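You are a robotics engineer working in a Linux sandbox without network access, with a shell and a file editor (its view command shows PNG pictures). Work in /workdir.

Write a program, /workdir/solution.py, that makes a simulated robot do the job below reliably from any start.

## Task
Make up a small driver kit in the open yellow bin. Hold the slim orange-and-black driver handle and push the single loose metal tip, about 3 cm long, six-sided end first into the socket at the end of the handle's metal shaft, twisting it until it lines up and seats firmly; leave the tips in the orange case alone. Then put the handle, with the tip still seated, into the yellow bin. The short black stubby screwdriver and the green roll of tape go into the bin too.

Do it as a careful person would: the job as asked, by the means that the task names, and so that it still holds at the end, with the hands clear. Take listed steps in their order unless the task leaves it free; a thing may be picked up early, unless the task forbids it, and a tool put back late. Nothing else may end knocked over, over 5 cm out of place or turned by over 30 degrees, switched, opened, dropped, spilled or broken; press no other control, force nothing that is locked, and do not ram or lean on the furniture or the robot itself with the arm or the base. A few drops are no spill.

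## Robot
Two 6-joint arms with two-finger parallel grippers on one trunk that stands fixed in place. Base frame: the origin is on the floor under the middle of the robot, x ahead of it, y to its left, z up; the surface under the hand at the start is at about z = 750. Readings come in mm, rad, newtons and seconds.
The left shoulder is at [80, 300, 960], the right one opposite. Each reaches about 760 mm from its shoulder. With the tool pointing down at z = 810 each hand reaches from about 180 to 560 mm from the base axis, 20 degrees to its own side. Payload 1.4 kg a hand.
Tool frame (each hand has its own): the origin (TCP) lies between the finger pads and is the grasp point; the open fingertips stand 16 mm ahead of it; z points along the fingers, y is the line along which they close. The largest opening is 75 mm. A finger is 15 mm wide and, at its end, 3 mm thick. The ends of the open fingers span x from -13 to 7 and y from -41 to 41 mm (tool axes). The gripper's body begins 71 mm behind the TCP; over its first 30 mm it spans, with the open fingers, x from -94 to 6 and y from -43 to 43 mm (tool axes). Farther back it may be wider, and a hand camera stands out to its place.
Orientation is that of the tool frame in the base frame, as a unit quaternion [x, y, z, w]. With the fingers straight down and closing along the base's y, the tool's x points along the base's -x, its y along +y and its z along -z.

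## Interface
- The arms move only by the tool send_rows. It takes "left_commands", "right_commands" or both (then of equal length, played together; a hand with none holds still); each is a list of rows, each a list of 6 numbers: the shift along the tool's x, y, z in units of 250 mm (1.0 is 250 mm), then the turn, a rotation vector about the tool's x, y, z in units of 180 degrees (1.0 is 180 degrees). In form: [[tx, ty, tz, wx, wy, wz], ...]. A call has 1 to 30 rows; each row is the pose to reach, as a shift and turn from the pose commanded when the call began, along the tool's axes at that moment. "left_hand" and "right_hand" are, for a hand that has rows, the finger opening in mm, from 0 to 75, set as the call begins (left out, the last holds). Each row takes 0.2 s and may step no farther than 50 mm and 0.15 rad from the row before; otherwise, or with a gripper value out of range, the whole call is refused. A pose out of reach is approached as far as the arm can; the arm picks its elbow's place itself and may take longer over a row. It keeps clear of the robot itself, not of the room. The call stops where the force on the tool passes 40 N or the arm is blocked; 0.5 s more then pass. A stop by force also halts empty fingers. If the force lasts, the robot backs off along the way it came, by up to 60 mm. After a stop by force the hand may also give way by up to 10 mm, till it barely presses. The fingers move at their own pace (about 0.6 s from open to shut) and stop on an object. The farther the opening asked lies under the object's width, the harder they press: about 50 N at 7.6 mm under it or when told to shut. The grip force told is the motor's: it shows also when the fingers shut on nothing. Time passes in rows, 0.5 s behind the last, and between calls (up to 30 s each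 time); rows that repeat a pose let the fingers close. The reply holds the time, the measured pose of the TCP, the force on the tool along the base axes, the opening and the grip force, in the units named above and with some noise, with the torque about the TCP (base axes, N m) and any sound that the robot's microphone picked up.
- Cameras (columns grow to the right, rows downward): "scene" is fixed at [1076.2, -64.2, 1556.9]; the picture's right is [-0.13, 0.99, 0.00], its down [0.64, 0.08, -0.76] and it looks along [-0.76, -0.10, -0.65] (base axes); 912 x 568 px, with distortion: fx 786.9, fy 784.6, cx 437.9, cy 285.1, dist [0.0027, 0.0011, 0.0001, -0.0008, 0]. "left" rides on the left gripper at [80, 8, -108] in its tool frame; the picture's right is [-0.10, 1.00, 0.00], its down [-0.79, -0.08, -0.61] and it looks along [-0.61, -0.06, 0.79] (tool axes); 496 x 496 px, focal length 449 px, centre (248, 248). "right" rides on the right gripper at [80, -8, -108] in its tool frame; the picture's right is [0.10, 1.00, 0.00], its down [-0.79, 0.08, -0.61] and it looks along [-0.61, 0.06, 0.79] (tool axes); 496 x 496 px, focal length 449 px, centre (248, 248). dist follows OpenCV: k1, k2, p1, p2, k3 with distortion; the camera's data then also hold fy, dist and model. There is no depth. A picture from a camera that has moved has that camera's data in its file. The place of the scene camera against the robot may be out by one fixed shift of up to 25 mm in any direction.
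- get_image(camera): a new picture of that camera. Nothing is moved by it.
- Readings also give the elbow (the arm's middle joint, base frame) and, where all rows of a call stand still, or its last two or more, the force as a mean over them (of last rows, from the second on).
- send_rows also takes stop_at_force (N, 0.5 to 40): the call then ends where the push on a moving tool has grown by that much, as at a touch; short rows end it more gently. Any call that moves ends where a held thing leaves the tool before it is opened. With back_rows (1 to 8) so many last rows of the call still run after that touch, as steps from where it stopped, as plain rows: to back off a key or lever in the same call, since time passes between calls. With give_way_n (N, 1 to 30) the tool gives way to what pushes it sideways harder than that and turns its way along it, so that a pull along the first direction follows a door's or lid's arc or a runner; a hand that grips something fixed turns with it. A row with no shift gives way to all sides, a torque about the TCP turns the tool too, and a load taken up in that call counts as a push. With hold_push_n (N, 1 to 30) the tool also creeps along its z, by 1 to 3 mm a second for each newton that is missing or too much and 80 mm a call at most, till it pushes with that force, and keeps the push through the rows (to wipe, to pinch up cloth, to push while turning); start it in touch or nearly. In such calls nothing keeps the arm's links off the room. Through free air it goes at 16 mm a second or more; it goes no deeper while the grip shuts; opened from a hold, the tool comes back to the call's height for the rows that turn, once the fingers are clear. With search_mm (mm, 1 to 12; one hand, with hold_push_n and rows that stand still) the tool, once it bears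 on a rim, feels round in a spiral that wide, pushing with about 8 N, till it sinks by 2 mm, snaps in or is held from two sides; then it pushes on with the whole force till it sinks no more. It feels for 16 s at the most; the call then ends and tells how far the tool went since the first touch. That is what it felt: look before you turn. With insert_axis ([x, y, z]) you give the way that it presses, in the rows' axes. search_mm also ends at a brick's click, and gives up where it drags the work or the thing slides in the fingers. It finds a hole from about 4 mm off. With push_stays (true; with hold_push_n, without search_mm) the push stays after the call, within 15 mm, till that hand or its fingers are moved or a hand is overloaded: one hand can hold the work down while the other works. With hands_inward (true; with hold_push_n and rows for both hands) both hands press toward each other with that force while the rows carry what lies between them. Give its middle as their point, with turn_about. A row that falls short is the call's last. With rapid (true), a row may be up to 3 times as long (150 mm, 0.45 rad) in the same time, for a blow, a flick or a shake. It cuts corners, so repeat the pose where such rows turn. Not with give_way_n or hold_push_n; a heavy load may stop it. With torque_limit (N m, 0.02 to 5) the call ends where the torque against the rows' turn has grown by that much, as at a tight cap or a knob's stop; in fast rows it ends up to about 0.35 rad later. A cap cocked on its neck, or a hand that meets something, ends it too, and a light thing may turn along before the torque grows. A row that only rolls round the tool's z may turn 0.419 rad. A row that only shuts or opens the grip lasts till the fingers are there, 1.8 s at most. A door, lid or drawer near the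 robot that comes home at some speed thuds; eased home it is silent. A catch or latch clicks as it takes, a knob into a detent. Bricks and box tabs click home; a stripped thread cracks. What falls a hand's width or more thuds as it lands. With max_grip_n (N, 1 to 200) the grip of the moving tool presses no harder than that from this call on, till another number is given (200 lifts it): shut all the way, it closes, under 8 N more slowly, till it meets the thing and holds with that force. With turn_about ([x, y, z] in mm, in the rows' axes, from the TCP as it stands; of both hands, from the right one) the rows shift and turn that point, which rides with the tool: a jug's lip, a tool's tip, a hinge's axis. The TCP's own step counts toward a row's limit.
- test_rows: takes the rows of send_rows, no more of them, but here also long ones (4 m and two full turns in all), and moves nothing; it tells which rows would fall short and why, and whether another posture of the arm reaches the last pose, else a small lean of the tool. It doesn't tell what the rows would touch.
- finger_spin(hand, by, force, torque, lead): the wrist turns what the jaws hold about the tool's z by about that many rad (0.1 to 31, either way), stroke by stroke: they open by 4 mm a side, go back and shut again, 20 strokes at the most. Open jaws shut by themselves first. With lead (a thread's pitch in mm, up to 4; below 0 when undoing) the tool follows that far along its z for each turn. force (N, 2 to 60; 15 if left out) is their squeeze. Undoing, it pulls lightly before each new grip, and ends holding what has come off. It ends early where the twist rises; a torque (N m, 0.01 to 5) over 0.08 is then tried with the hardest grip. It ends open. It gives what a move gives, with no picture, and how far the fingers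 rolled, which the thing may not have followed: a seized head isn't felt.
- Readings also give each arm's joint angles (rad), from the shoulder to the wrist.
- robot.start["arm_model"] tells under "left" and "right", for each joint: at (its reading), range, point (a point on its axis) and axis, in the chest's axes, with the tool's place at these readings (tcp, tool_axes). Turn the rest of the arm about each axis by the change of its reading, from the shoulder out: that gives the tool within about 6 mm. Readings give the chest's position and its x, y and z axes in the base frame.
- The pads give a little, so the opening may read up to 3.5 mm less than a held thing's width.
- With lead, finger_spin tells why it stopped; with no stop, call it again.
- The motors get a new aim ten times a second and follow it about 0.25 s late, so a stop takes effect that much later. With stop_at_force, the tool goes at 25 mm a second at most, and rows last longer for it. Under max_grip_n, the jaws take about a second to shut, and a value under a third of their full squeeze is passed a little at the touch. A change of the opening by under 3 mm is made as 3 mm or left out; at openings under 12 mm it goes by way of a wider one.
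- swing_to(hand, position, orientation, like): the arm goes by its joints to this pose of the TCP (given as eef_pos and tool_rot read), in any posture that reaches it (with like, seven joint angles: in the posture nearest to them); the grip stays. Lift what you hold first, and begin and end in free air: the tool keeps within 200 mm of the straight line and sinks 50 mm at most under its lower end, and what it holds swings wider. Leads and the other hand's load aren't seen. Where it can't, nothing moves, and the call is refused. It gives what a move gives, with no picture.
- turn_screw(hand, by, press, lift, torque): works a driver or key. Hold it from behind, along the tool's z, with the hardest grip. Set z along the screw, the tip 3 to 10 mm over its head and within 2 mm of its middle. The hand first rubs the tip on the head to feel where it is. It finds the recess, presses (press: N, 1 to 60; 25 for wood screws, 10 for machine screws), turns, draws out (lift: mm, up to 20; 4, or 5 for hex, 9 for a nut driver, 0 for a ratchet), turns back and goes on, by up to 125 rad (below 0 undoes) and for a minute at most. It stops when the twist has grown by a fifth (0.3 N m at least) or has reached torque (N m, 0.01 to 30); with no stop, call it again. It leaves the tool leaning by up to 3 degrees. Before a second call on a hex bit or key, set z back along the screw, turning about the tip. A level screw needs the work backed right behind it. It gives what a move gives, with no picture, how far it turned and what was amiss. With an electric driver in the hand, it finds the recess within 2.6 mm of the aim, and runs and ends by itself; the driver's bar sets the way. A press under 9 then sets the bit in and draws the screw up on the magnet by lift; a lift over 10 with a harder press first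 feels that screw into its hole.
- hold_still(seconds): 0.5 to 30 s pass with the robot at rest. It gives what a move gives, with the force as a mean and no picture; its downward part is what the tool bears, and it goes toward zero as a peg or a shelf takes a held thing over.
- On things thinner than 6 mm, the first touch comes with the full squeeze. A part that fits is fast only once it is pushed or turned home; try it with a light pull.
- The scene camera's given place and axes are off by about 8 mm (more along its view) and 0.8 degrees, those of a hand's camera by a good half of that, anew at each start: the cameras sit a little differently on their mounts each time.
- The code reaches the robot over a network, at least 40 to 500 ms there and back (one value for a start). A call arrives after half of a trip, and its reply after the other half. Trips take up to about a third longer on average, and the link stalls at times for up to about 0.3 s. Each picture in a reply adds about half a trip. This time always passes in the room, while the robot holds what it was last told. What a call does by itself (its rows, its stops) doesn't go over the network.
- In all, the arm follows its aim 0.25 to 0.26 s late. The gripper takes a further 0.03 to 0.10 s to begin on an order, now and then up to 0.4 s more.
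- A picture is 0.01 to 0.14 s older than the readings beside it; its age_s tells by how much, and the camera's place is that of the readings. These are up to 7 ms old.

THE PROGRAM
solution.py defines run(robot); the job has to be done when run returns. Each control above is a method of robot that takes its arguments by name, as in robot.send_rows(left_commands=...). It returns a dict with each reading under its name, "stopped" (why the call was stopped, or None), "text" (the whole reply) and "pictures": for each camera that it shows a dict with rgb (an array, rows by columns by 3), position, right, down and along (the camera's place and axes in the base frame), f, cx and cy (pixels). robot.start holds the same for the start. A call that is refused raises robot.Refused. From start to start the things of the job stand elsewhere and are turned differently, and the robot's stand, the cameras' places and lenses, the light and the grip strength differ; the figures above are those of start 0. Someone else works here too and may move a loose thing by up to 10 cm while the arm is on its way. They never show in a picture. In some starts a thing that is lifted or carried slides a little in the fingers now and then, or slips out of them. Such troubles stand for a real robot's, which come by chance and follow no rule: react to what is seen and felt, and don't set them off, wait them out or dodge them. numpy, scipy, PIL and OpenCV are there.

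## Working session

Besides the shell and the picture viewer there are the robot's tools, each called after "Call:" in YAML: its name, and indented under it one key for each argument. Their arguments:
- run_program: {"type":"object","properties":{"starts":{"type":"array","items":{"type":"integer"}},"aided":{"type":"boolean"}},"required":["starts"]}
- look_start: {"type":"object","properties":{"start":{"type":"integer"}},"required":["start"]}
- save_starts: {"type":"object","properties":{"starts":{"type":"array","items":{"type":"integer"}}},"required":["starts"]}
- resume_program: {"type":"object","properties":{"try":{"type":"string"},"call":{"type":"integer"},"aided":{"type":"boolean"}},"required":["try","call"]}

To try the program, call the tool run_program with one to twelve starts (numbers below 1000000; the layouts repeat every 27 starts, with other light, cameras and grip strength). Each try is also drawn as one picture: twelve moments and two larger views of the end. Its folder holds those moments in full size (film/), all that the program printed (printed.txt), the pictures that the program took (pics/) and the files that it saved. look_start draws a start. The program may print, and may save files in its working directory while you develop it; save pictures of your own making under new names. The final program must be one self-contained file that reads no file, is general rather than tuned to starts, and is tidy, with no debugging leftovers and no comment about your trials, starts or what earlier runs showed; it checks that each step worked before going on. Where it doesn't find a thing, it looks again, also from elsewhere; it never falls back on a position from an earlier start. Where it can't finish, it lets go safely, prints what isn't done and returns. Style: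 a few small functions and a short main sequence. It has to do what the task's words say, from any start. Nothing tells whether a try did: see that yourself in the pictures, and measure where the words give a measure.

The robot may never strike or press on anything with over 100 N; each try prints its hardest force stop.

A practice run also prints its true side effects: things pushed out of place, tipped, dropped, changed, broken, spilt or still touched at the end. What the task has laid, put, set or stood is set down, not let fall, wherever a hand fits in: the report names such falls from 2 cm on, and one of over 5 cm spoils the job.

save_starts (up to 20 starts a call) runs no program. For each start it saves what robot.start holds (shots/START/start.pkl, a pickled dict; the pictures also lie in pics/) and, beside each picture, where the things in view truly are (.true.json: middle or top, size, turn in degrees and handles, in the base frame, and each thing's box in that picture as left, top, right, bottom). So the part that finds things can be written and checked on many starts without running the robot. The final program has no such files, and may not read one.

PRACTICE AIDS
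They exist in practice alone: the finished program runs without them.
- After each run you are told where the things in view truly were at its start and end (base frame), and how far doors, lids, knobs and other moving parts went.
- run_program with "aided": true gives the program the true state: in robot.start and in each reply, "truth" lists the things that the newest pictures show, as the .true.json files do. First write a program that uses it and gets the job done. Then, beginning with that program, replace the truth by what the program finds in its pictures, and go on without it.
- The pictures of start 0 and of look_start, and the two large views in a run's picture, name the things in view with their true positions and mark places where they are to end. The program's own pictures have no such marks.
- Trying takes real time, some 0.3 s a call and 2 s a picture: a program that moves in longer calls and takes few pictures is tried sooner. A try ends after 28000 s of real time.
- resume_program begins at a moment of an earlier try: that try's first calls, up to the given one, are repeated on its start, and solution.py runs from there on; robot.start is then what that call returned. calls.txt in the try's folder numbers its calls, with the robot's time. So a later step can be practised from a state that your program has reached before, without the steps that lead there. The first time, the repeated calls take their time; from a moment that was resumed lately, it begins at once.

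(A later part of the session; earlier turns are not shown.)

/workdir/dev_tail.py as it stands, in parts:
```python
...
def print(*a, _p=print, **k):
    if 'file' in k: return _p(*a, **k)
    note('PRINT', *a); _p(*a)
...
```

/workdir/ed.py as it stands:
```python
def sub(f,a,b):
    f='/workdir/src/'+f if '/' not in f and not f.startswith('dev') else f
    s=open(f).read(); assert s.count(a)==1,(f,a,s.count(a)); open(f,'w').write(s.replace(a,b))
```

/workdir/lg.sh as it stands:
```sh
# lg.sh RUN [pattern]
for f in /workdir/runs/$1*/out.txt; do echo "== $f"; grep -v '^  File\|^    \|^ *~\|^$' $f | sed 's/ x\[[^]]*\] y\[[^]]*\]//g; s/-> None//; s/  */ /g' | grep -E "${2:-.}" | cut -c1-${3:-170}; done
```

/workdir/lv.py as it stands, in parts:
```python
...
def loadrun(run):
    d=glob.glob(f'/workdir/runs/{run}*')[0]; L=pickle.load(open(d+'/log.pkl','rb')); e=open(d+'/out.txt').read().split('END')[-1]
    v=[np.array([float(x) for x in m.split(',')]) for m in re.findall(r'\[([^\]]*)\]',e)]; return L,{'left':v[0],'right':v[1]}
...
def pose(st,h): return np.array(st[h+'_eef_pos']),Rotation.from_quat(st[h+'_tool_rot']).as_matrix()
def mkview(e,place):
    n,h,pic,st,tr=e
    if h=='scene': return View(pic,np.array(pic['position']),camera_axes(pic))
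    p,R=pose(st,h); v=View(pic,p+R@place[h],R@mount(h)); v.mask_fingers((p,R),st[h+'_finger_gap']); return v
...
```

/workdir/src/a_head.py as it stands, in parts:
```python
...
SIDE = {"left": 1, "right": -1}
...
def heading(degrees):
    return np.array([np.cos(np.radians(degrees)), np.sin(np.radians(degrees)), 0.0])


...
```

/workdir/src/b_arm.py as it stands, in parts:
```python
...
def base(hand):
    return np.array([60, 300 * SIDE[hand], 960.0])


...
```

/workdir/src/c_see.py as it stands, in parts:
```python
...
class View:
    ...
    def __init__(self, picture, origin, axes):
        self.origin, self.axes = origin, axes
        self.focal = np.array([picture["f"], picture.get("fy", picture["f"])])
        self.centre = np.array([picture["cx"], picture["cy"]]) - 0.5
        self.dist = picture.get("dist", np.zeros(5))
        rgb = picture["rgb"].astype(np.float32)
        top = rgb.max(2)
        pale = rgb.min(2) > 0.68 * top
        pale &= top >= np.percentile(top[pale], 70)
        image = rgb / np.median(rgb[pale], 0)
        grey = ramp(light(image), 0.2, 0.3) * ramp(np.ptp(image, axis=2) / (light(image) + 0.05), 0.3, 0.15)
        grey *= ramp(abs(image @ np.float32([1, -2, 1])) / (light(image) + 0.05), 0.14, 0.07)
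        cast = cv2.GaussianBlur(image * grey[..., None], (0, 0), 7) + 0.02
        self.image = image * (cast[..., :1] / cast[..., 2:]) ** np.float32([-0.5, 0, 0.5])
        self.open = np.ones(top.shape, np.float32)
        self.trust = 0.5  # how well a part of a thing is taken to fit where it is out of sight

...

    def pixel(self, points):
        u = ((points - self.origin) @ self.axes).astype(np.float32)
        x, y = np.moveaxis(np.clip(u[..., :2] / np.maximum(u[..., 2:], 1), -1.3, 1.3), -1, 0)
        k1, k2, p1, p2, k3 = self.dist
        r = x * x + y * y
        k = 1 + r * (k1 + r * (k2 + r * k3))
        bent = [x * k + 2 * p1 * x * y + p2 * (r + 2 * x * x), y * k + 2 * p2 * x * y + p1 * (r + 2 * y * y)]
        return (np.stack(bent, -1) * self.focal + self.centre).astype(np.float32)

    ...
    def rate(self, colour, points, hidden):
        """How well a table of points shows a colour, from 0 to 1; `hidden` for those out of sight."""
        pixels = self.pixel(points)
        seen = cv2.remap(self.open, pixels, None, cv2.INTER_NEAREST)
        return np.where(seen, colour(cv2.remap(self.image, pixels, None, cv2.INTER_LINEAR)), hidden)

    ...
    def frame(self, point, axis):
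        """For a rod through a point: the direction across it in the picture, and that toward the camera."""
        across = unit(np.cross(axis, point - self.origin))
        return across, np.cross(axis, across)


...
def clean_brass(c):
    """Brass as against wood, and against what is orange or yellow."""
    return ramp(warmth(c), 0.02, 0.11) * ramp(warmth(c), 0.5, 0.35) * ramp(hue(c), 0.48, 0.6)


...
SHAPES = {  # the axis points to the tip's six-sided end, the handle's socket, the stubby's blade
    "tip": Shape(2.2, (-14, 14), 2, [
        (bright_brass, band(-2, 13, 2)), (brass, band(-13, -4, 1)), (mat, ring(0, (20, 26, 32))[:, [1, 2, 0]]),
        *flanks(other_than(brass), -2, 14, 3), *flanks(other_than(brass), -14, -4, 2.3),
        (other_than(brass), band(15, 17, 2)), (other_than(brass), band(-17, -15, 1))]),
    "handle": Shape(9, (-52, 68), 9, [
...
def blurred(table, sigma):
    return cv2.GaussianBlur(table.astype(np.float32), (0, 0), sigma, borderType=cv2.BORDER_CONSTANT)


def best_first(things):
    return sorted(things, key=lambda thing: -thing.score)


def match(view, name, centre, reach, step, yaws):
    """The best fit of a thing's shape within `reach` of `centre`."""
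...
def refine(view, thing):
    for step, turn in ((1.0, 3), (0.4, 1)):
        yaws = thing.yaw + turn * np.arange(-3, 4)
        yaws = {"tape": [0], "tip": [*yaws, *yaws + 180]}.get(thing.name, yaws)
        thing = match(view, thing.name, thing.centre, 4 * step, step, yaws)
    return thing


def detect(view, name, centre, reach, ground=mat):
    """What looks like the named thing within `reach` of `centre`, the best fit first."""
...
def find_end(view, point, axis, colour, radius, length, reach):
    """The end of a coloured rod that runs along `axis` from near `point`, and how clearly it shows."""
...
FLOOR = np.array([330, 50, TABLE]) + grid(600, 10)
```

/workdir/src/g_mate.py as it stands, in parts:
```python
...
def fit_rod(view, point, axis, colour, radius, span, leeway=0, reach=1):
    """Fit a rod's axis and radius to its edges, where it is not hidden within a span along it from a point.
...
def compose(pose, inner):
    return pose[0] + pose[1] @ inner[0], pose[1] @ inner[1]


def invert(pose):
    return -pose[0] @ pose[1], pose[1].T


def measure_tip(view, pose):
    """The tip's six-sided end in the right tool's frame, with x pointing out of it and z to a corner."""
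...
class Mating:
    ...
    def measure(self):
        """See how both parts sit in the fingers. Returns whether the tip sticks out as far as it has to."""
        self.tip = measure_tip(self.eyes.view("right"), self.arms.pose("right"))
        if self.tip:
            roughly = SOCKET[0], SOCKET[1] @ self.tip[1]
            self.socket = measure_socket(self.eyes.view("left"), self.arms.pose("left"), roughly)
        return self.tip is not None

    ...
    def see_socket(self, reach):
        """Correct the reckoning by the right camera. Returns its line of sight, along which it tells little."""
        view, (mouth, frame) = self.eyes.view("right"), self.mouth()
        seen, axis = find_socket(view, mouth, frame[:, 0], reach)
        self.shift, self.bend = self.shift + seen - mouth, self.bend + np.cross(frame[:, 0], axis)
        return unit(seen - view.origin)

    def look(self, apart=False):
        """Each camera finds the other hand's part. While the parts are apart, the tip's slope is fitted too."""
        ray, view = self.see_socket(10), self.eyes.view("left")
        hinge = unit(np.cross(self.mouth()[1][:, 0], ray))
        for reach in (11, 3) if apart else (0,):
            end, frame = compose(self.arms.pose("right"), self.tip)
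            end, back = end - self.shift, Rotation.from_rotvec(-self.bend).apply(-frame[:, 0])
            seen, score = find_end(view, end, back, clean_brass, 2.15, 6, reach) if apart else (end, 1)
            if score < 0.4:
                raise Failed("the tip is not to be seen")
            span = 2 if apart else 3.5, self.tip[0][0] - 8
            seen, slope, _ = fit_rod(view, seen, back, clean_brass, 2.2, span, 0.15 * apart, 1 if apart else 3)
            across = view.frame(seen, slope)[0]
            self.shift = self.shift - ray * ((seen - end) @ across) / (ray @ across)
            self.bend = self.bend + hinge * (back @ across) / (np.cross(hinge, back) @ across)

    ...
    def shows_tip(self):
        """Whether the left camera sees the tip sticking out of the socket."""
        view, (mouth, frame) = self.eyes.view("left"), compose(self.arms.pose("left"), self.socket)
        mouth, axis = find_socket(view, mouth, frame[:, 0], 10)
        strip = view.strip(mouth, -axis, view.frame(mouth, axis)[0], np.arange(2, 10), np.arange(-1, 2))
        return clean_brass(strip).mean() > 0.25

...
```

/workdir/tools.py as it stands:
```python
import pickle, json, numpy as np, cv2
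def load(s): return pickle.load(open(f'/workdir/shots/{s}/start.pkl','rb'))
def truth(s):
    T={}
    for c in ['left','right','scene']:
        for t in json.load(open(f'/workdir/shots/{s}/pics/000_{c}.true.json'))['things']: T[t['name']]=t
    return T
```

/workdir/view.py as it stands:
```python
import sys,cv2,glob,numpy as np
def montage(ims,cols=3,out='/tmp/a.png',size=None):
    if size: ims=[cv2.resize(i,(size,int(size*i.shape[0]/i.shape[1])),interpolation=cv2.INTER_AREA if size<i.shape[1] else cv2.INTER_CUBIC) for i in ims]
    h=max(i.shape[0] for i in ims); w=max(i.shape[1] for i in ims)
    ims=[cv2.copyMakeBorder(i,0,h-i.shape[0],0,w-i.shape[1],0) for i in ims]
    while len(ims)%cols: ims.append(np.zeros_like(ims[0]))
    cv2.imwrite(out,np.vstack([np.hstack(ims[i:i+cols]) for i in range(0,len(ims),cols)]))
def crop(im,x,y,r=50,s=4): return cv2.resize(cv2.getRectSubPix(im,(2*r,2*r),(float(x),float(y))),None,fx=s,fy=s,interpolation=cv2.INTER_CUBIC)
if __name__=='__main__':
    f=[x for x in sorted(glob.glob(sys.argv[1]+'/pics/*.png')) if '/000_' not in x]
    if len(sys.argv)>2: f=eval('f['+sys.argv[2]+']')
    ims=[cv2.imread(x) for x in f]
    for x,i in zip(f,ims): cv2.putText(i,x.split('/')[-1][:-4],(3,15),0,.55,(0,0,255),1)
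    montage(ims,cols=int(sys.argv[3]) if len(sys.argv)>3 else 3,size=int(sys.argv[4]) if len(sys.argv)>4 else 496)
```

View /tmp/a.png

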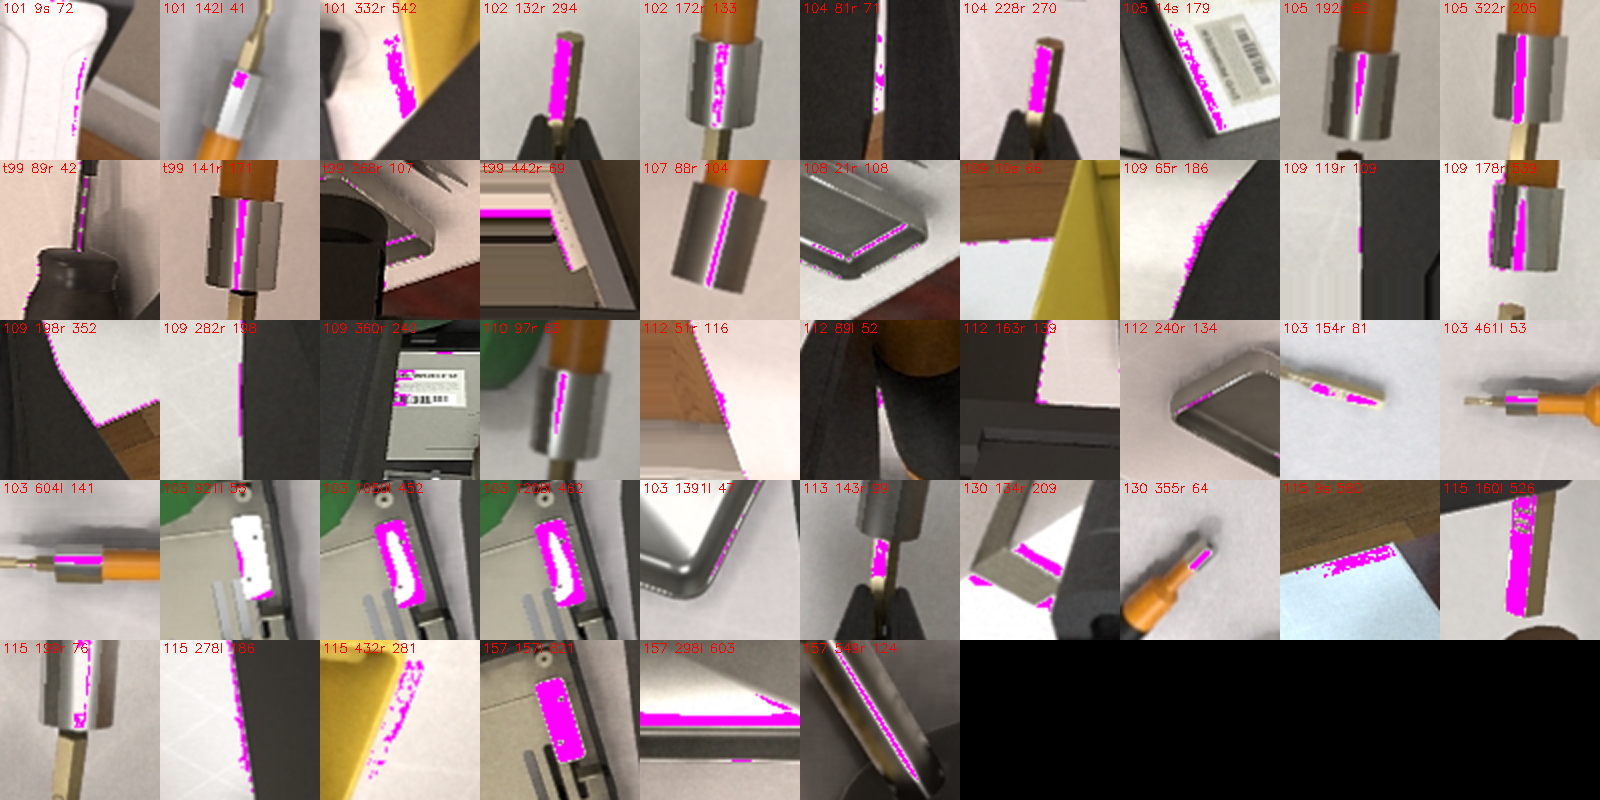

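```bash
cd /workdir && cat > /tmp/e.py <<'E'
from ed import sub
sub('c_see.py','''        self.open = np.ones(top.shape, np.float32)
''','''        self.exposure, self.open = rgb[..., 1], np.ones(top.shape, np.float32)
''')
sub('c_see.py','''    def pixel(self, points):''','''    def tint_glints(self):
        """Colour as brass the narrow white patches next to brass, which are facets that mirror a lamp."""
        narrow = cv2.morphologyEx(self.exposure, cv2.MORPH_TOPHAT, np.ones((21, 21))) > 12
        self.image[narrow & (self.exposure > 245) & (blurred(clean_brass(self.image), 5) > 0.03)] = 1.1, 1.02, 0.82
        return self

    def pixel(self, points):''')
sub('g_mate.py','''measure_tip(self.eyes.view("right"), ''','''measure_tip(self.eyes.view("right").tint_glints(), ''')
sub('g_mate.py','''self.see_socket(10), self.eyes.view("left")''','''self.see_socket(10), self.eyes.view("left").tint_glints()''')
sub('g_mate.py','''        view, (mouth, frame) = self.eyes.view("left"), compose(self.arms.pose("left"), self.socket)
''','''        view, (mouth, frame) = self.eyes.view("left").tint_glints(), compose(self.arms.pose("left"), self.socket)
''')
E
PYTHONPATH=$PYTHONPATH:. python /tmp/e.py
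cat > /tmp/g3.py <<'E'
from lv import *
np.set_printoptions(precision=1,suppress=True,linewidth=220)
for d in sorted(glob.glob('runs/06[1567]*')+glob.glob('runs/058*')):
    run=d[5:]; L,place=loadrun(run); log=re.sub(' +',' ',open(d+'/out.txt').read()); out=[]
    E={e[0]:e for e in L if e[1]=='right'}
    for n,ok in re.findall(r'\[(\d+)\] measure -> (\w+)',log):
        e=E[int(n)-(ok=='True')]; r=[]
        for t in (0,1):
            view=mkview(e,place); view=view.tint_glints() if t else view; P=pose(e[3],'right')
            try: m=measure_tip(view,P); r.append(m and (*m[0].round(1)[:2].tolist(),*np.degrees(Rotation.from_matrix(m[1]).as_rotvec())[::2].round().tolist()))
            except Failed: r.append('F')
        if r[0]!=r[1] or not r[0]: out.append(f'{n}: {r[0]}>{r[1]}')
    for i,e in enumerate(L):
        if e[1]!='geo': continue
        st=L[i-1][3]; tipf=compose(invert(pose(st,'right')),e[2]['right'][1]); r=[]
        end=e[2]['left'][1][0]; back=-e[2]['left'][1][1][:,0]
        for t in (0,1):
            v=mkview(L[i-1],place); v=v.tint_glints() if t else v; ac=v.frame(end,back)[0]
            try: p,a,rad=fit_rod(v,end,back,clean_brass,2.2,(3.5,tipf[0][0]-8),0,3); r.append(((p-end)@ac,rad))
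            except Failed: r.append((np.nan,0))
        if not abs(r[0][0]-r[1][0])<0.1: out.append(f'L{e[0]}: {np.array(r).ravel()}')
    print(run[2:],*out,sep=' | ')
# the failed looks
L,place=loadrun('067_start115'); g=[e for e in L if e[1]=='geo']
for e in L:
    if e[0] in (148,151,154,157,160) and e[1]=='left':
        v=mkview(e,place).tint_glints(); P=pose(e[3],'right'); end,fr=compose(P,(np.array([20.1,.2,14]),np.eye(3))); back=-fr[:,0]
        end=end-np.array([0,0,0.]); 
        for reach in (25,11,3):
            seen,score=find_end(v,end,back,clean_brass,2.15,6,reach); end=seen
        seen,slope,rad=fit_rod(v,seen,back,clean_brass,2.2,(2,12),.15,1); print(e[0],round(score,2),rad)
E
PYTHONPATH=$PYTHONPATH:. python /tmp/g3.py
```

```text
8_start101
8_start102
8_start104
8_start105 | 69: None>None | L128: [nan  0. nan  0.] | L131: [nan  0. nan  0.] | L134: [nan  0. nan  0.] | L137: [nan  0. nan  0.] | L140: [nan  0. nan  0.] | L143: [nan  0. nan  0.] | L146: [nan  0. nan  0.] | L149: [nan  0. nan  0.] | L152: [nan  0. nan  0.] | L155: [nan  0. nan  0.] | L158: [nan  0. nan  0.]
8_start106 | L87: [nan  0. nan  0.]
8_start99 | 73: None>None | 123: None>None | 254: None>None | 363: None>None
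1_start107
1_start108
1_start109 | 68: None>None | 95: None>None | 132: (18.5, 0.4, 0.0, -0.0)>(18.5, 0.6, -0.0, -0.0)
1_start110
1_start111
1_start112 | 58: (19.3, 0.0, 0.0, 0.0)>(19.5, 0.0, 0.0, 0.0)
5_start103
5_start113
6_start114
6_start130 | 134: None>None
7_start115 | L194: [nan 0.  0.1 1.9] | L197: [-0.   2.   0.2  2. ]
7_start157
148 0.87 2.040000000000002
151 0.88 2.060000000000002
154 0.79 2.0000000000000018
157 0.86 2.060000000000002
160 0.88 2.080000000000002
```

```bash
cd /workdir && cat t_scene.py; ls shots | wc -l; sh lg.sh 067_start115 'stubby' 170 | head -50
```

```text
import pickle,sys,time; sys.path.insert(0,'/workdir')
from tools import *
for f in ('a_head','c_see'): exec(open(f'/workdir/src/{f}.py').read())
np.set_printoptions(precision=0,suppress=True,linewidth=200)
N={'tip':'T10 star bit','handle':'bit handle','stubby':'stubby screwdriver','tape':'insulating tape'}
for s in eval(sys.argv[1]):
    p=load(s)['pictures']['scene']; T=truth(s); v=View(p,p['position'],np.c_[p['right'],p['down'],p['along']]); o=[]; t0=time.time()
    for n in N:
        ts=detect(v,n,np.array([330,100.]),450); t=(ts+[Thing(n,np.zeros(3),0)])[0]
        if N[n] not in T: o.append(f'{n} hidden {t.score:.2f}'.ljust(26)); continue
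        c=np.array(T[N[n]]['centre']); 
        if n=='stubby': c=c-25*heading(T[N[n]]['yaw'])
        ty={'tip':T[N[n]]['yaw']+180,'handle':T[N[n]]['yaw']-90,'stubby':T[N[n]]['yaw'],'tape':0}[n]
        e=np.linalg.norm(t.centre[:2]-c[:2]); o.append(f'{n[:2]} {t.score:.2f} {ts[1].score if len(ts)>1 else 0:.2f} e{e:4.0f} a{(t.yaw-ty+180)%360-180:5.0f}'+('*' if e>50 else ' '))
    print(s,*o,round(time.time()-t0,1),flush=True)
60
== /workdir/runs/067_start115/out.txt
[272] in_bin stubby -> False 
[272] find stubby
 [273] candidates stubby [330. 50. 750.] 520 -> () 
 [278] candidates stubby [330. 50. 750.] 520 -> (stubby[242.4 10.4] 226 s0.12, stubby[561.2 54.5] 147 s0.10) 
 [285] candidates stubby [330. 50. 750.] 520 -> (stubby[692.6 217.6] 352 s0.10, stubby[688.9 346.6] 144 s0.10) 
 [293] candidates stubby [330. 50. 750.] 520 -> (stubby[158.1 104.1] 74 s0.14, stubby[ 473.8 -134.4] 229 s0.08) 
 [301] candidates stubby [330. 50. 750.] 520 -> (stubby[531.3 54. ] 113 s0.09, stubby[135.9 -29.4] 156 s0.03) 
 [305] candidates stubby [330. 50. 750.] 520 -> () 
 [309] candidates stubby [330. 50. 750.] 520 -> (stubby[ 699.4 -106.4] 261 s0.42) 
 [313] candidates stubby [ 699.4 -106.4 767. ] 160 -> () 
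 [317] candidates stubby [330. 50. 750.] 520 -> (stubby[244.5 203.7] 113 s0.14, stubby[573.8 71.2] 132 s0.14) 
 [321] candidates stubby [330. 50. 750.] 520 -> (stubby[ 468.4 -134.9] 117 s0.15, stubby[ 224.4 -173.1] 288 s0.13) 
 [325] candidates stubby [330. 50. 750.] 520 -> (stubby[691.9 441.3] 9 s0.03) 
 [329] candidates stubby [330. 50. 750.] 520 -> () 
 [333] candidates stubby [330. 50. 750.] 520 -> (stubby[581.8 529.3] 297 s0.08, stubby[201. 512.3] 87 s0.01) 
 [337] candidates stubby [330. 50. 750.] 520 -> (stubby[ 415. -364.6] 280 s0.02) 
 [341] candidates stubby [330. 50. 750.] 520 -> () 
 [345] candidates stubby [330. 50. 750.] 520 -> () 
 [349] candidates stubby [330. 50. 750.] 520 -> () 
 [353] candidates stubby [330. 50. 750.] 520 -> (stubby[ 317. -394.6] 338 s0.03) 
 [353] !! find Failed('the stubby was not found')
[353] PRINT Setback: the stubby was not found.
[357] in_bin stubby -> False 
[357] find stubby
 [358] candidates stubby [330. 50. 750.] 520 -> (stubby[570.7 71. ] 128 s0.92) 
 [363] candidates stubby [570.7 71. 767. ] 160 -> (stubby[580.2 45. ] 133 s0.95, stubby[711.1 212.4] 290 s0.05) 
 [367] candidates stubby [580.2 45. 767. ] 130 -> (stubby[570.5 39.6] 133 s0.60, stubby[664.2 123. ] 280 s0.18) 
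[367] choose_grip stubby[580.2 45. ] 133 s0.95 right (G(0,-20,4.0,0,0)) 
[368] choose_grip stubby[580.2 45. ] 133 s0.95 left list30 -> G(0,-35,7.0,0,0) 
[368] approach left stubby[580.2 45. ] 133 s0.95 G(0,-35,7.0,0,0)
 [372] !! sight Failed('the stubby does not lie as it did')
[372] PRINT Setback: the stubby does not lie as it did.
[384] in_bin stubby -> False 
[384] find stubby
 [388] candidates stubby [580.2 45. 767. ] 160 -> (stubby[578.1 45.8] 133 s0.98) 
 [392] candidates stubby [578.1 45.8 767. ] 130 -> (stubby[572.9 40.3] 132 s0.63, stubby[664.3 128.3] 281 s0.20) 
[392] choose_grip stubby[572.9 40.3] 132 s0.63 right (G(0,-20,4.0,0,0)) 
[393] choose_grip stubby[572.9 40.3] 132 s0.63 left list30 -> G(0,-35,7.0,0,0) 
[393] approach left stubby[572.9 40.3] 132 s0.63 G(0,-35,7.0,0,0)
 [397] sight left stubby[572.9 40.3] 132 s0.63 -> stubby[567.9 29.9] 116 s0.48 
 [399] !! sight Failed('the stubby does not lie as it did')
[399] PRINT Setback: the stubby does not lie as it did.
[411] PRINT Not done: the stubby is not in the bin.
```

```bash
cd /workdir && cat > /tmp/g4.py <<'E'
from lv import *
L,place=loadrun('067_start115'); ims=[]
for e in L:
    if e[0] in (273,278,301,317,363,367,372,397) and e[1]!='geo':
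        v=mkview(e,place); im=np.ascontiguousarray(e[2]['rgb'][...,::-1]).copy()
        px=v.pixel(np.array([[575,50,767.]]))[0]
        a=crop(im,*px,100,2); cv2.putText(a,f'{e[0]}{e[1][0]}',(2,14),0,.5,(0,0,255),1); ims.append(a)
        r=[]
        for dz in (-20,-10,0,10,20,30):
            t=refine(v,match(v,'stubby',np.array([575,50,767.+dz]),45,1.5,np.arange(110,150,6))); r.append(f'{t.score:.2f}')
        print(e[0],r,t.centre,t.yaw)
montage(ims,4)
E
PYTHONPATH=$PYTHONPATH:. python /tmp/g4.py
```

```text
273 ['0.96', '0.96', '0.96', '0.96', '0.95', '0.92'] [584.1  54.7 797. ] 127
278 ['0.10', '0.10', '0.09', '0.09', '0.08', '0.08'] [538.1  53.9 797. ] 146
301 ['0.09', '0.09', '0.09', '0.08', '0.05', '0.03'] [524.4  26.2 797. ] 118
317 ['0.17', '0.14', '0.12', '0.10', '0.10', '0.09'] [551.1  81.2 797. ] 132
363 ['0.53', '0.78', '0.92', '0.98', '0.93', '0.86'] [557.2  56.9 797. ] 132
367 ['0.26', '0.24', '0.54', '0.51', '0.49', '0.31'] [542.9  55.4 797. ] 133
372 ['0.08', '0.09', '0.20', '0.42', '0.27', '0.08'] [542.1  82.2 797. ] 108
397 ['0.09', '0.10', '0.26', '0.40', '0.25', '0.08'] [539.   81.1 797. ] 109
```

View /tmp/a.png

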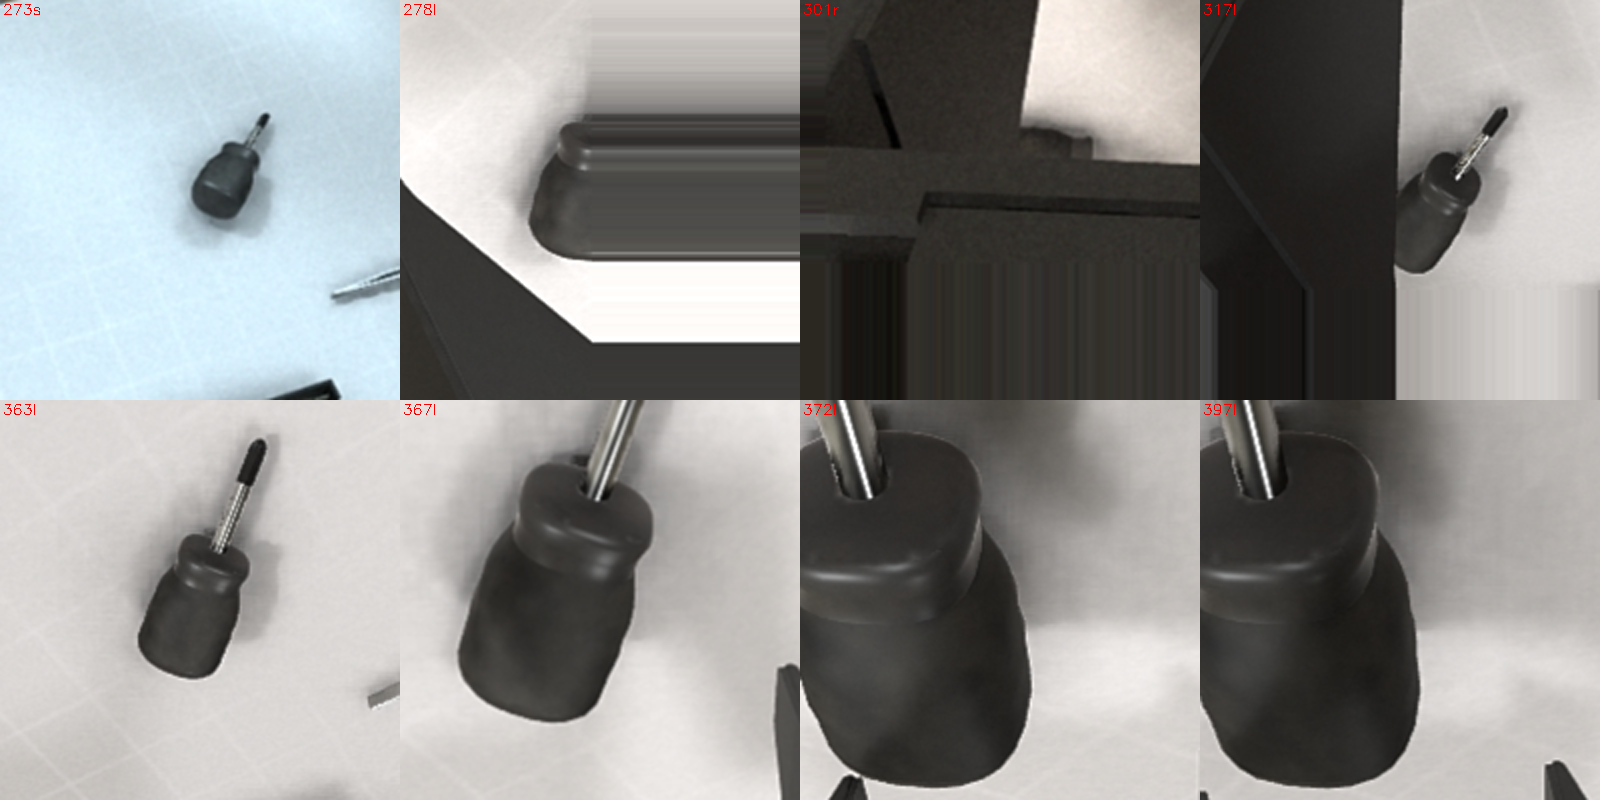

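```bash
cd /workdir && cat > /tmp/g5.py <<'E'
from lv import *
np.set_printoptions(precision=2)
def parts(view,t,draw=None):
    axis=heading(t.yaw); fr=np.array([axis,*view.frame(t.centre,axis)]); fr=np.r_[fr,fr[2:]*np.sign(fr[0]@(t.centre-view.origin))]; out=[]
    for k,(colour,marks) in enumerate(SHAPES[t.name].marks):
        pts=(t.centre+marks@fr[:marks.shape[1]])[None]; out.append(view.rate(colour,pts,view.trust if k else .1).mean())
        if draw is not None:
            for px in view.pixel(pts[0]): cv2.circle(draw,tuple(px.astype(int)),1,[(0,0,255),(0,255,255),(0,255,0),(0,255,0),(255,0,0),(255,0,255),(255,255,0),(255,255,0),(0,128,255)][k%9],-1)
    return np.array(out)
if __name__=='__main__':
  ims=[]
  for run,ns,name,c,yaw in (('067_start115',(367,372,397),'stubby',(575,45),133),):
    L,place=loadrun(run)
    for e in L:
        if e[0] in ns and e[1]!='geo':
            v=mkview(e,place); v.trust=.9; best=[]
            for dz in range(-4,24,4):
                t=refine(v,match(v,name,np.array([*c,767.+dz]),45,1.5,yaw+np.arange(-27,28,6))); best.append(t)
            print(e[0],[f'{t.score:.2f}' for t in best]); t=best_first(best)[0]; im=np.ascontiguousarray(e[2]['rgb'][...,::-1]).copy()
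            print(t.centre,t.yaw,parts(v,t,im), pose(e[3],e[1])[0]); ims.append(im)
  montage(ims,3)
  e=[e for e in L if e[0]==273][0]; v=mkview(e,place)
  for pt in ([567,74,767.],):
      for step,yaws in ((3,np.arange(0,360,15)),(3,np.arange(0,360,10)),(2,np.arange(0,360,15))):
        t=match(v,'stubby',np.array(pt),20,step,yaws); print(step,t.centre,t.yaw,t.score,parts(v,t))
  import time; t0=time.time(); print(detect(v,'stubby',FLOOR.mean((0,1)),520),time.time()-t0)
E
PYTHONPATH=$PYTHONPATH:. python /tmp/g5.py
```

```text
Traceback (most recent call last):
  File "/tmp/g5.py", line 18, in <module>
    t=refine(v,match(v,name,np.array([*c,767.+dz]),45,1.5,yaw+np.arange(-27,28,6))); best.append(t)
               ~~~~~^^^^^^^^^^^^^^^^^^^^^^^^^^^^^^^^^^^^^^^^^^^^^^^^^^^^^^^^^^^^^^
  File "<string>", line 218, in match
  File "<string>", line 56, in rate
cv2.error: OpenCV(4.12.0) /io/opencv/modules/imgproc/src/imgwarp.cpp:1713: error: (-215:Assertion failed) dst.cols < SHRT_MAX && dst.rows < SHRT_MAX && src.cols < SHRT_MAX && src.rows < SHRT_MAX in function 'remap'
```

View /tmp/a.png

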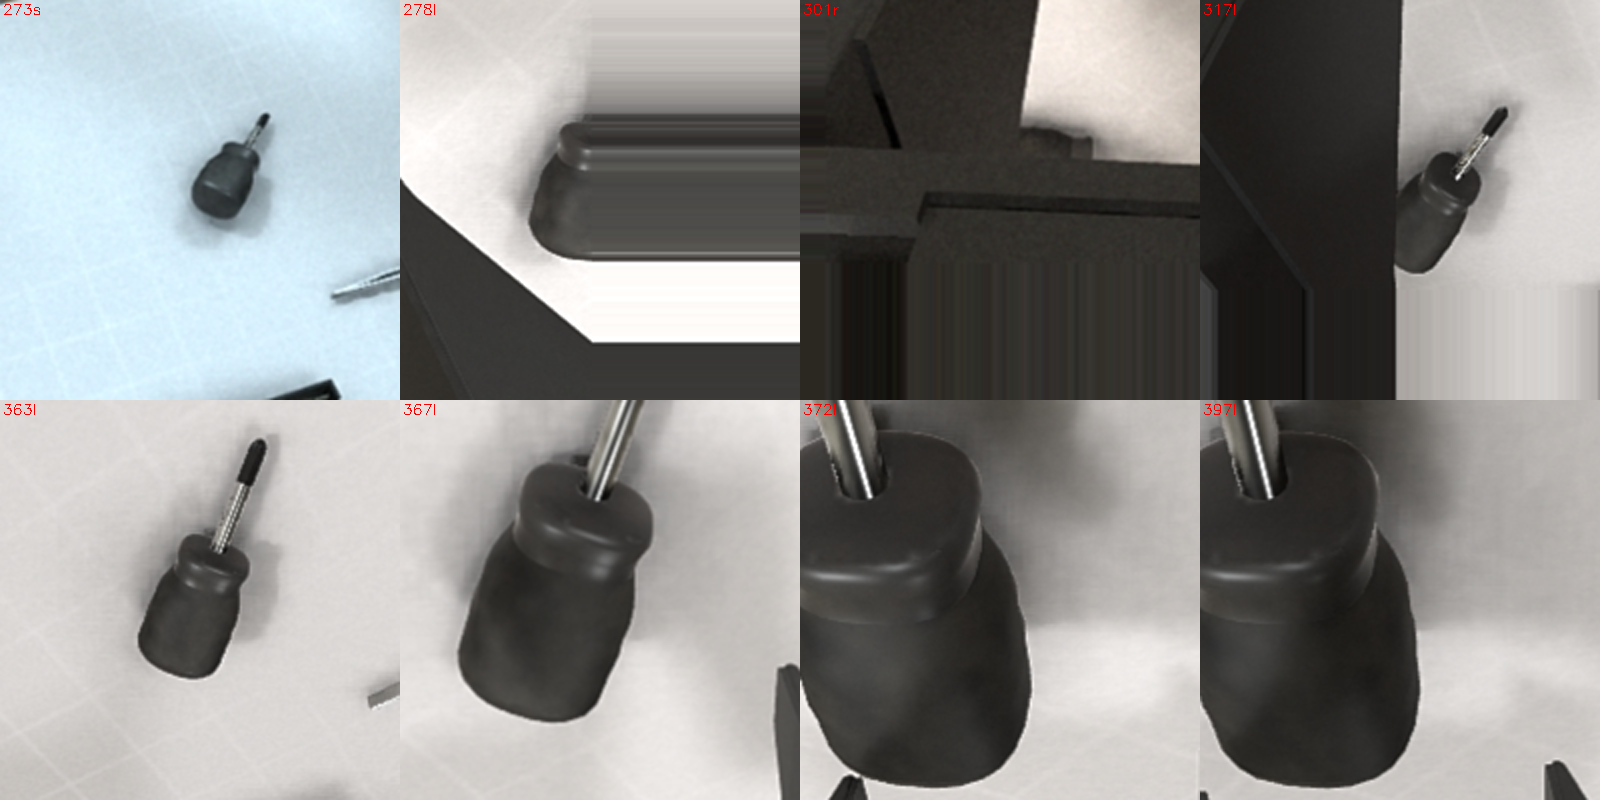

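```bash
cd /workdir && sed -i 's/,45,1.5,yaw+np.arange(-27,28,6)/,40,1.5,yaw+np.arange(-27,28,6)/' /tmp/g5.py && PYTHONPATH=$PYTHONPATH:. python /tmp/g5.py
```

```text
367 ['0.50', '0.65', '0.68', '0.68', '0.68', '0.69', '0.72']
[552.8  50.9 787. ] 134 [0.98 0.96 0.92 0.99 1.   0.94 0.99 0.94 0.67] [532.6  58.8 839.2]
372 ['0.43', '0.42', '0.63', '0.78', '0.80', '0.76', '0.51']
[560.7  48.8 779. ] 128 [0.96 0.98 1.   1.   0.95 1.   0.85 0.93 0.9 ] [576.8  52.8 810.1]
397 ['0.37', '0.40', '0.63', '0.78', '0.82', '0.76', '0.58']
[558.3  47.6 779. ] 129 [1.   1.   1.   1.   1.   0.9  0.9  0.93 0.9 ] [569.7  47.  811.8]
3 [576.  68. 767.] 135 0.10618919 [0.92 1.   0.64 0.6  0.88 1.   0.19 0.46 0.35]
3 [573.  71. 767.] 130 0.5788407 [0.93 0.96 0.71 0.55 0.98 1.   0.97 0.98 1.  ]
2 [577.  68. 767.] 135 0.12029808 [0.88 1.   0.45 0.43 0.86 0.84 0.24 0.72 0.59]
[Thing(name='stubby', centre=array([ 734.2, -114.8,  767. ]), yaw=np.int64(103), score=np.float32(0.18940113), slant=0), Thing(name='stubby', centre=array([734. ,  50.7, 767. ]), yaw=np.int64(257), score=np.float32(0.16165185), slant=0)] 4.039891958236694
```

View /tmp/a.png

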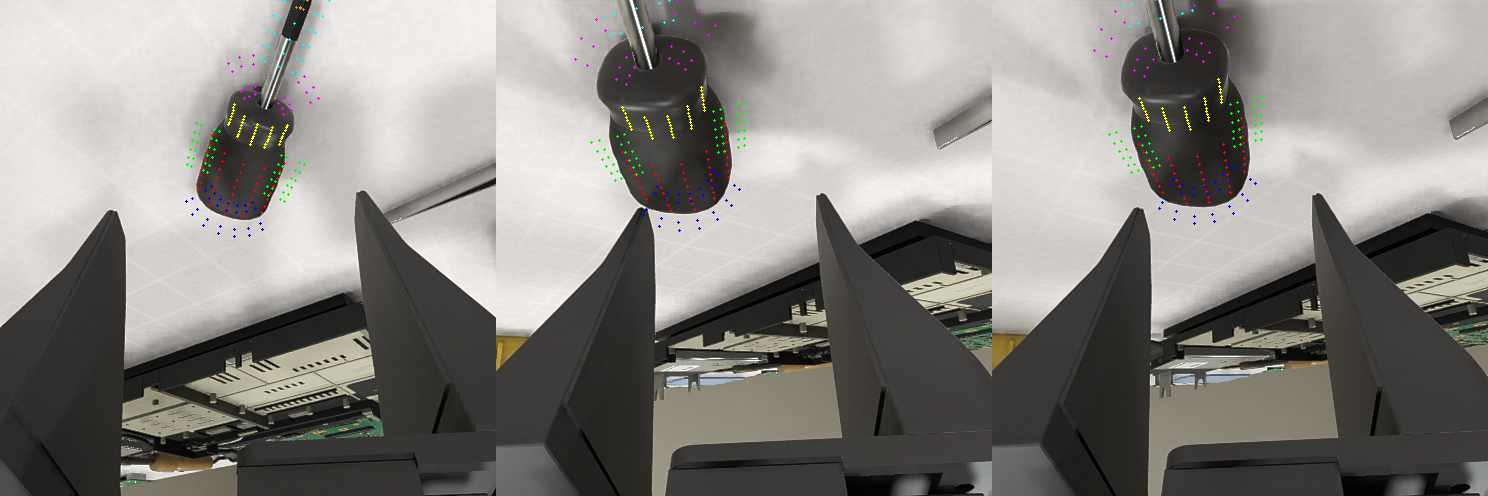

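```bash
cd /workdir && cat > /tmp/g6.py <<'E'
from lv import *
rows=[]
for d in sorted(glob.glob('runs/05[018]*')+glob.glob('runs/06[14567]*')):
    log=re.sub(' +',' ',open(d+'/out.txt').read()); lines=log.split('\n'); cur=None; o=[]
    for i,l in enumerate(lines):
        m=re.match(r' ?\[\d+\] pick (\w+) (\w+)\[.*G\((\S+?),(\S+?),',l)
        if m: cur=m; last=None
        m=re.match(r' ?\[\d+\] touch (\w+) \[ *(\S+) +(\S+) +(\S+) *\].*\[ *(\S+) +(\S+) +(\S+) *\]$',l)
        if m and cur: last=m
        if cur and ('set_gap' in l or '!!' in l) and last:
            h=last[1]; p=np.array([float(x) for x in last.groups()[1:4]]); e=float(last[7]); r=np.linalg.norm((p-base(h))[:2])
            rows.append((r,p[2]+e-765,float(cur[4]),SIDE[h],'!!' in l)); o.append(f'{h[0]}{cur[2][:2]} r{r:.0f} {p[2]+e-765:.0f}'+'!'*('!!' in l)); cur=None
    print(d[5:],*o[:12],sep=' | ')
rows=np.array(rows)
for a in range(200,600,50):
    m=(rows[:,0]>=a)&(rows[:,0]<a+50)&(rows[:,4]==0)
    if m.any(): print(a,m.sum(),rows[m,1].mean().round(1),rows[m,1].std().round(1),rows[m,1].min().round(1),rows[m,1].max().round(1))
E
PYTHONPATH=$PYTHONPATH:. python /tmp/g6.py | cut -c1-210
```

```text
050_start60 | lha r404 1 | rti r369 3 | rha r487 4 | lst r270 -1 | rst r512 6 | rta r434 3
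050_start64 | lha r418 3 | rti r472 3 | rha r487 3 | lst r511 4 | rst r478 4 | lta r522 5 | rta r516 6
050_start73 | lha r436 7 | rti r440 3 | rha r451 4 | lst r434 1 | rst r456 4 | rta r502 4
050_start89 | lha r498 2 | rti r457 1 | rha r472 3 | lst r411 1 | rst r530 7
050_start92 | lha r465 2 | rti r331 1 | rha r488 4 | lst r499 1 | rst r424 4 | rst r429 3 | rta r379 5
050_start93 | lha r413 6 | rti r366 3 | lha r336 4 | rti r463 5 | lst r446 0 | rst r454 5 | rta r417 3
051_start89 | lha r495 3 | rti r457 1 | lha r493 1 | lst r412 0 | rst r501 6 | rta r566 16! | rta r582 6
051_start93 | lha r408 6 | rti r366 3 | rha r505 6 | lst r445 0 | rst r493 6 | rta r369 3
051_start94 | lha r427 -2 | rti r345 -1 | rha r391 0 | lst r358 0 | rst r411 1 | rta r479 4
051_start95 | lha r406 4 | rti r370 0 | lha r493 6 | rti r399 3 | rha r435 1 | lst r499 3 | rst r458 1 | rta r520 6
051_start96 | lha r405 2 | rti r367 -0 | lha r456 2 | rti r443 0 | lst r351 0 | rst r457 2 | rta r387 0
051_start98 | lha r498 4 | rti r461 1 | rti r458 1 | rha r490 4 | lst r420 -1 | rst r521 5 | lta r587 4 | rta r528 6
058_start101 | lha r416 5 | rti r471 4 | rha r489 4 | lst r351 1 | rst r495 5 | lta r426 5 | rta r511 6
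058_start102 | lha r420 1 | rti r469 1 | rha r480 3 | lst r341 -0 | rst r437 2 | rta r554 6
058_start104 | lha r400 -1 | rti r372 1 | lha r392 0 | rti r432 0 | rha r498 3 | lst r292 -0 | rst r464 0 | rta r428 1
058_start105 | lha r430 6 | rti r438 3 | rti r485 3 | lha r503 6 | rti r401 -0 | rha r493 4 | lst r324 3 | rst r491 0 | lta r350 4 | rta r512 3
058_start106 | lha r408 5 | rti r369 1 | rha r435 1 | lst r297 -1 | rst r450 2 | rta r471 5
058_start99 | lha r406 2 | rti r365 -1 | lha r415 3 | rti r364 2 | rti r442 3 | rti r431 3 | lha r419 0 | rti r462 3 | rha r451 2 | lst r265 1 | rst r433 4 | rta r416 1
061_start107 | lha r427 0 | rti r439 3 | rha r484 3 | lst r331 1 | rst r508 4 | rst r512 4 | rta r436 4
061_start108 | lha r500 0 | rti r374 -1 | rha r333 -1 | lst r384 -0 | rst r470 1 | rta r447 1
061_start109 | lha r433 6 | rti r443 3 | rti r372 0 | rti r392 0 | rha r499 4 | lst r356 1 | rst r522 8 | rta r434 8
061_start110 | lha r410 -1 | rti r471 5 | rha r476 4 | lst r378 -1 | rst r443 2 | rst r441 2 | lta r428 3 | rta r502 7
061_start111 | lha r408 4 | rti r366 -0 | rha r401 2 | lst r386 1 | rst r442 5 | rst r458 4 | rta r485 3
061_start112 | lha r432 8 | rti r283 1 | rha r337 2 | lst r372 1 | rst r495 6 | rta r464 4Traceback (most recent call last):
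  File "/tmp/g6.py", line 4, in <module>
    log=re.sub(' +',' ',open(d+'/out.txt').read()); lines=log.split('\n'); cur=None; o=[]
                        ~~~~^^^^^^^^^^^^^^
FileNotFoundError: [Errno 2] No such file or directory: 'runs/064_start103/out.txt'
```

```bash
cd /workdir && sed -i "s/glob.glob('runs\/05\[018\]\*')+glob.glob('runs\/06\[14567\]\*')/glob.glob('runs\/06[567]*')/" /tmp/g6.py; PYTHONPATH=$PYTHONPATH:. python /tmp/g6.py | cut -c1-260; sh lg.sh 067_start115 'pick|touch|sight' 150 | head -40; sh lg.sh 065_start103 'pick|touch|sight|approach' 150 | grep -B4 -A1 '!!' | head -60
```

```text
065_start103 | lha r162 -2 | lha r260 6 | rti r521 7 | lst r208 1 | lta r338 6 | lta r280 7
065_start113 | lha r425 -3 | rti r439 2 | rti r442 2 | rha r475 2 | lst r415 1 | rst r486 4 | lta r322 1 | rta r492 5
066_start114 | lha r404 1 | rti r368 3! | rti r362 3 | rha r399 2 | lst r307 1 | rst r502 3 | rta r434 3
066_start130 | lha r161 -2 | rti r520 7 | lha r358 5 | lha r350 5 | lst r209 1 | rst r497 11 | lta r400 6 | rta r514 9
067_start115 | rha r543 1 | lha r518 12 | rti r427 0 | rti r430 1 | rha r495 2 | rta r414 1
067_start157 | rti r520 7 | lst r207 1 | rst r556 13! | rst r556 12! | lst r280 0 | lst r275 0 | lta r338 5 | rta r489 17! | rta r490 17! | rta r490 17!
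200 3 0.9 0.2 0.7 1.1
250 4 3.4 3.0 0.3 6.8
300 4 3.2 2.1 0.8 5.7
350 5 4.3 1.5 2.2 6.2
400 9 1.0 1.7 -3.1 3.1
450 5 4.9 3.4 1.7 11.3
500 7 6.5 3.2 1.3 11.6
== /workdir/runs/067_start115/out.txt
 [29] sight right handle[525.6 -28.6] 181 s0.76 -> handle[516.6 -1.8] 180 s0.84 
 [31] sight right handle[516.6 -1.8] 180 s0.84 -> handle[517.7 -1.4] 180 s0.95 
[31] pick right handle[517.7 -1.4] 180 s0.95 G(0,-20,4.0,0,0)
 [32] touch right [513.7 -1.4 765. ] -> False [0.2 0.1 1.3]
 [49] touch right [476.9 -7.4 765. ] -9 -> True [-0.1 -0.6 1.8]
 [68] sight left handle[478.6 -14. ] 141 s0.97 -> handle[481.2 -34.1] 142 s0.73 
 [70] sight left handle[481.2 -34.1] 142 s0.73 -> handle[480.3 -33.4] 144 s0.88 
[70] pick left handle[480.3 -33.4] 144 s0.88 G(0,-20,7,0,0)
 [72] touch left [474.6 -29.3 765. ] -> True [ 0.5 -1.1 10.6]
 [73] touch left [466.2 -20.9 775.6] -> False [-1.7 -0.3 1. ]
 [93] sight right tip[ 477. -217.6] 91 s0.93 -> tip[ 478.5 -214.2] 92 s0.97 
[93] pick right tip[ 478.5 -214.2] 92 s0.97 G(0,0,-5.6,0,0)
 [94] touch right [ 478.7 -219.8 765. ] -> False [-1. 0.6 -0.3]
 [95] sight_tip right tip[ 478.5 -214.2] 92 s0.97 -0.30 -> tip[ 478.9 -214.8] 92 s0.97 
 [96] touch right [ 479.1 -220.4 764.7] -> False [ 0.3 -0.3 0.4]
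 [97] sight_tip right tip[ 478.9 -214.8] 92 s0.97 0.10 -> tip[ 479.7 -215. ] 92 s0.97 
 [106] touch right [ 485.6 -220. 765. ] -9 -> True [0.9 1.1 1. ]
 [122] sight right tip[ 474.3 -219.6] 180 s0.99 -> tip[ 477.3 -220.7] 179 s0.97 
[122] pick right tip[ 477.3 -220.7] 179 s0.97 G(0,0,-5.6,0,0)
 [123] touch right [ 482.9 -220.8 765. ] -> False [1.3 0.3 0.9]
 [124] sight_tip right tip[ 477.3 -220.7] 179 s0.97 0.90 -> tip[ 478.1 -220.5] 179 s0.97 
 [233] touch left [446.5 -3.9 765. ] -9 -> True [ 1.4 -1.1 9.6]
 [253] sight right handle[459.3 -3.9] 118 s0.95 -> handle[461.8 -5.8] 116 s0.74 
[253] pick right handle[461.8 -5.8] 116 s0.74 G(0,-10,-22.0,0,0)
 [255] touch right [471.4 -25.6 765. ] -> True [-0.3 0.3 1.7]
 [256] touch right [470.9 -24.8 766.7] -> False [-1.1 -0.9 0. ]
 [266] touch right [ 570.5 -450. 768. ] -9 -> True [0.5 1.5 4.7]
 [372] !! sight Failed('the stubby does not lie as it did')
 [397] sight left stubby[572.9 40.3] 132 s0.63 -> stubby[567.9 29.9] 116 s0.48 
 [399] !! sight Failed('the stubby does not lie as it did')
 [425] sight right tape[ 468.2 -139.5] 0 s0.99 -> tape[ 467.3 -136.7] 0 s0.80 
[425] pick right tape[ 467.3 -136.7] 0 s0.80 G(120,-28,5.6,24,0)
 [426] touch right [ 443.7 -143.9 765. ] -> False [-0. -0.1 1.1]
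 [436] touch right [ 622.3 -419.1 768. ] -9 -> True [1.2 2.1 4.1]
 [168] touch right [351.5 131.3 772.1] [-0.8 -0.4 -0.1]
 [169] sight_tip right tip[347.3 135.5] 135 s0.83 7.00 -> tip[347.4 135.3] 135 s0.83 
 [244] touch left [386.5 133.9 765. ] [0. 1.1 4.5]
[258] approach right handle[404.3 145. ] 239 s0.99 G(0,-40,-16.0,0,0)
 [263] !! sight Failed('the handle does not lie as it did')
[287] approach right handle[401.8 143. ] 238 s0.99 G(0,-40,-16.0,0,0)
 [292] !! sight Failed('the handle does not lie as it did')
[316] approach right handle[400.2 142.4] 237 s0.99 G(0,-40,-16.0,0,0)
 [321] !! sight Failed('the handle does not lie as it did')
[345] approach right handle[399.9 141.5] 235 s0.99 G(0,-40,-16.0,0,0)
 [350] !! sight Failed('the handle does not lie as it did')
[374] approach right handle[398.7 141.1] 236 s0.99 G(0,-40,-16.0,0,0)
 [379] !! sight Failed('the handle does not lie as it did')
[403] approach right handle[397.5 141.9] 237 s0.99 G(0,-40,-16.0,0,0)
 [408] !! sight Failed('the handle does not lie as it did')
[435] approach left stubby[ 29.1 505.1] 297 s0.70 G(0,20,-4.0,0,0)
--
[439] pick left stubby[ 34. 502.5] 295 s0.87 G(0,20,-4.0,0,0)
 [440] touch left [ 32.3 506.1 765. ] [0.6 0.6 0.7]
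 [454] touch left [302. 173.5 765. ] [-1. -0.8 0.4]
[468] approach right stubby[309. 166.8] 235 s0.97 G(0,-45,9.0,0,0)
 [473] !! sight Failed('the stubby does not lie as it did')
[491] approach right stubby[308.4 166.6] 235 s0.98 G(0,-45,9.0,0,0)
 [496] !! sight Failed('the stubby does not lie as it did')
[520] approach right stubby[308.5 166.5] 235 s0.98 G(0,-45,9.0,0,0)
 [525] !! sight Failed('the stubby does not lie as it did')
[549] approach right stubby[308.6 166.9] 235 s0.97 G(0,-45,9.0,0,0)
 [554] !! sight Failed('the stubby does not lie as it did')
[578] approach right stubby[308.3 166.7] 235 s0.97 G(0,-45,9.0,0,0)
 [583] !! sight Failed('the stubby does not lie as it did')
[607] approach right stubby[308.4 166.9] 235 s0.97 G(0,-45,9.0,0,0)
 [612] !! sight Failed('the stubby does not lie as it did')
[636] approach right stubby[308.5 166.4] 235 s0.98 G(0,-45,9.0,0,0)
 [641] !! sight Failed('the stubby does not lie as it did')
[666] approach right tape[368.7 270.1] 0 s0.98 G(240,-40,8.0,24,0)
```

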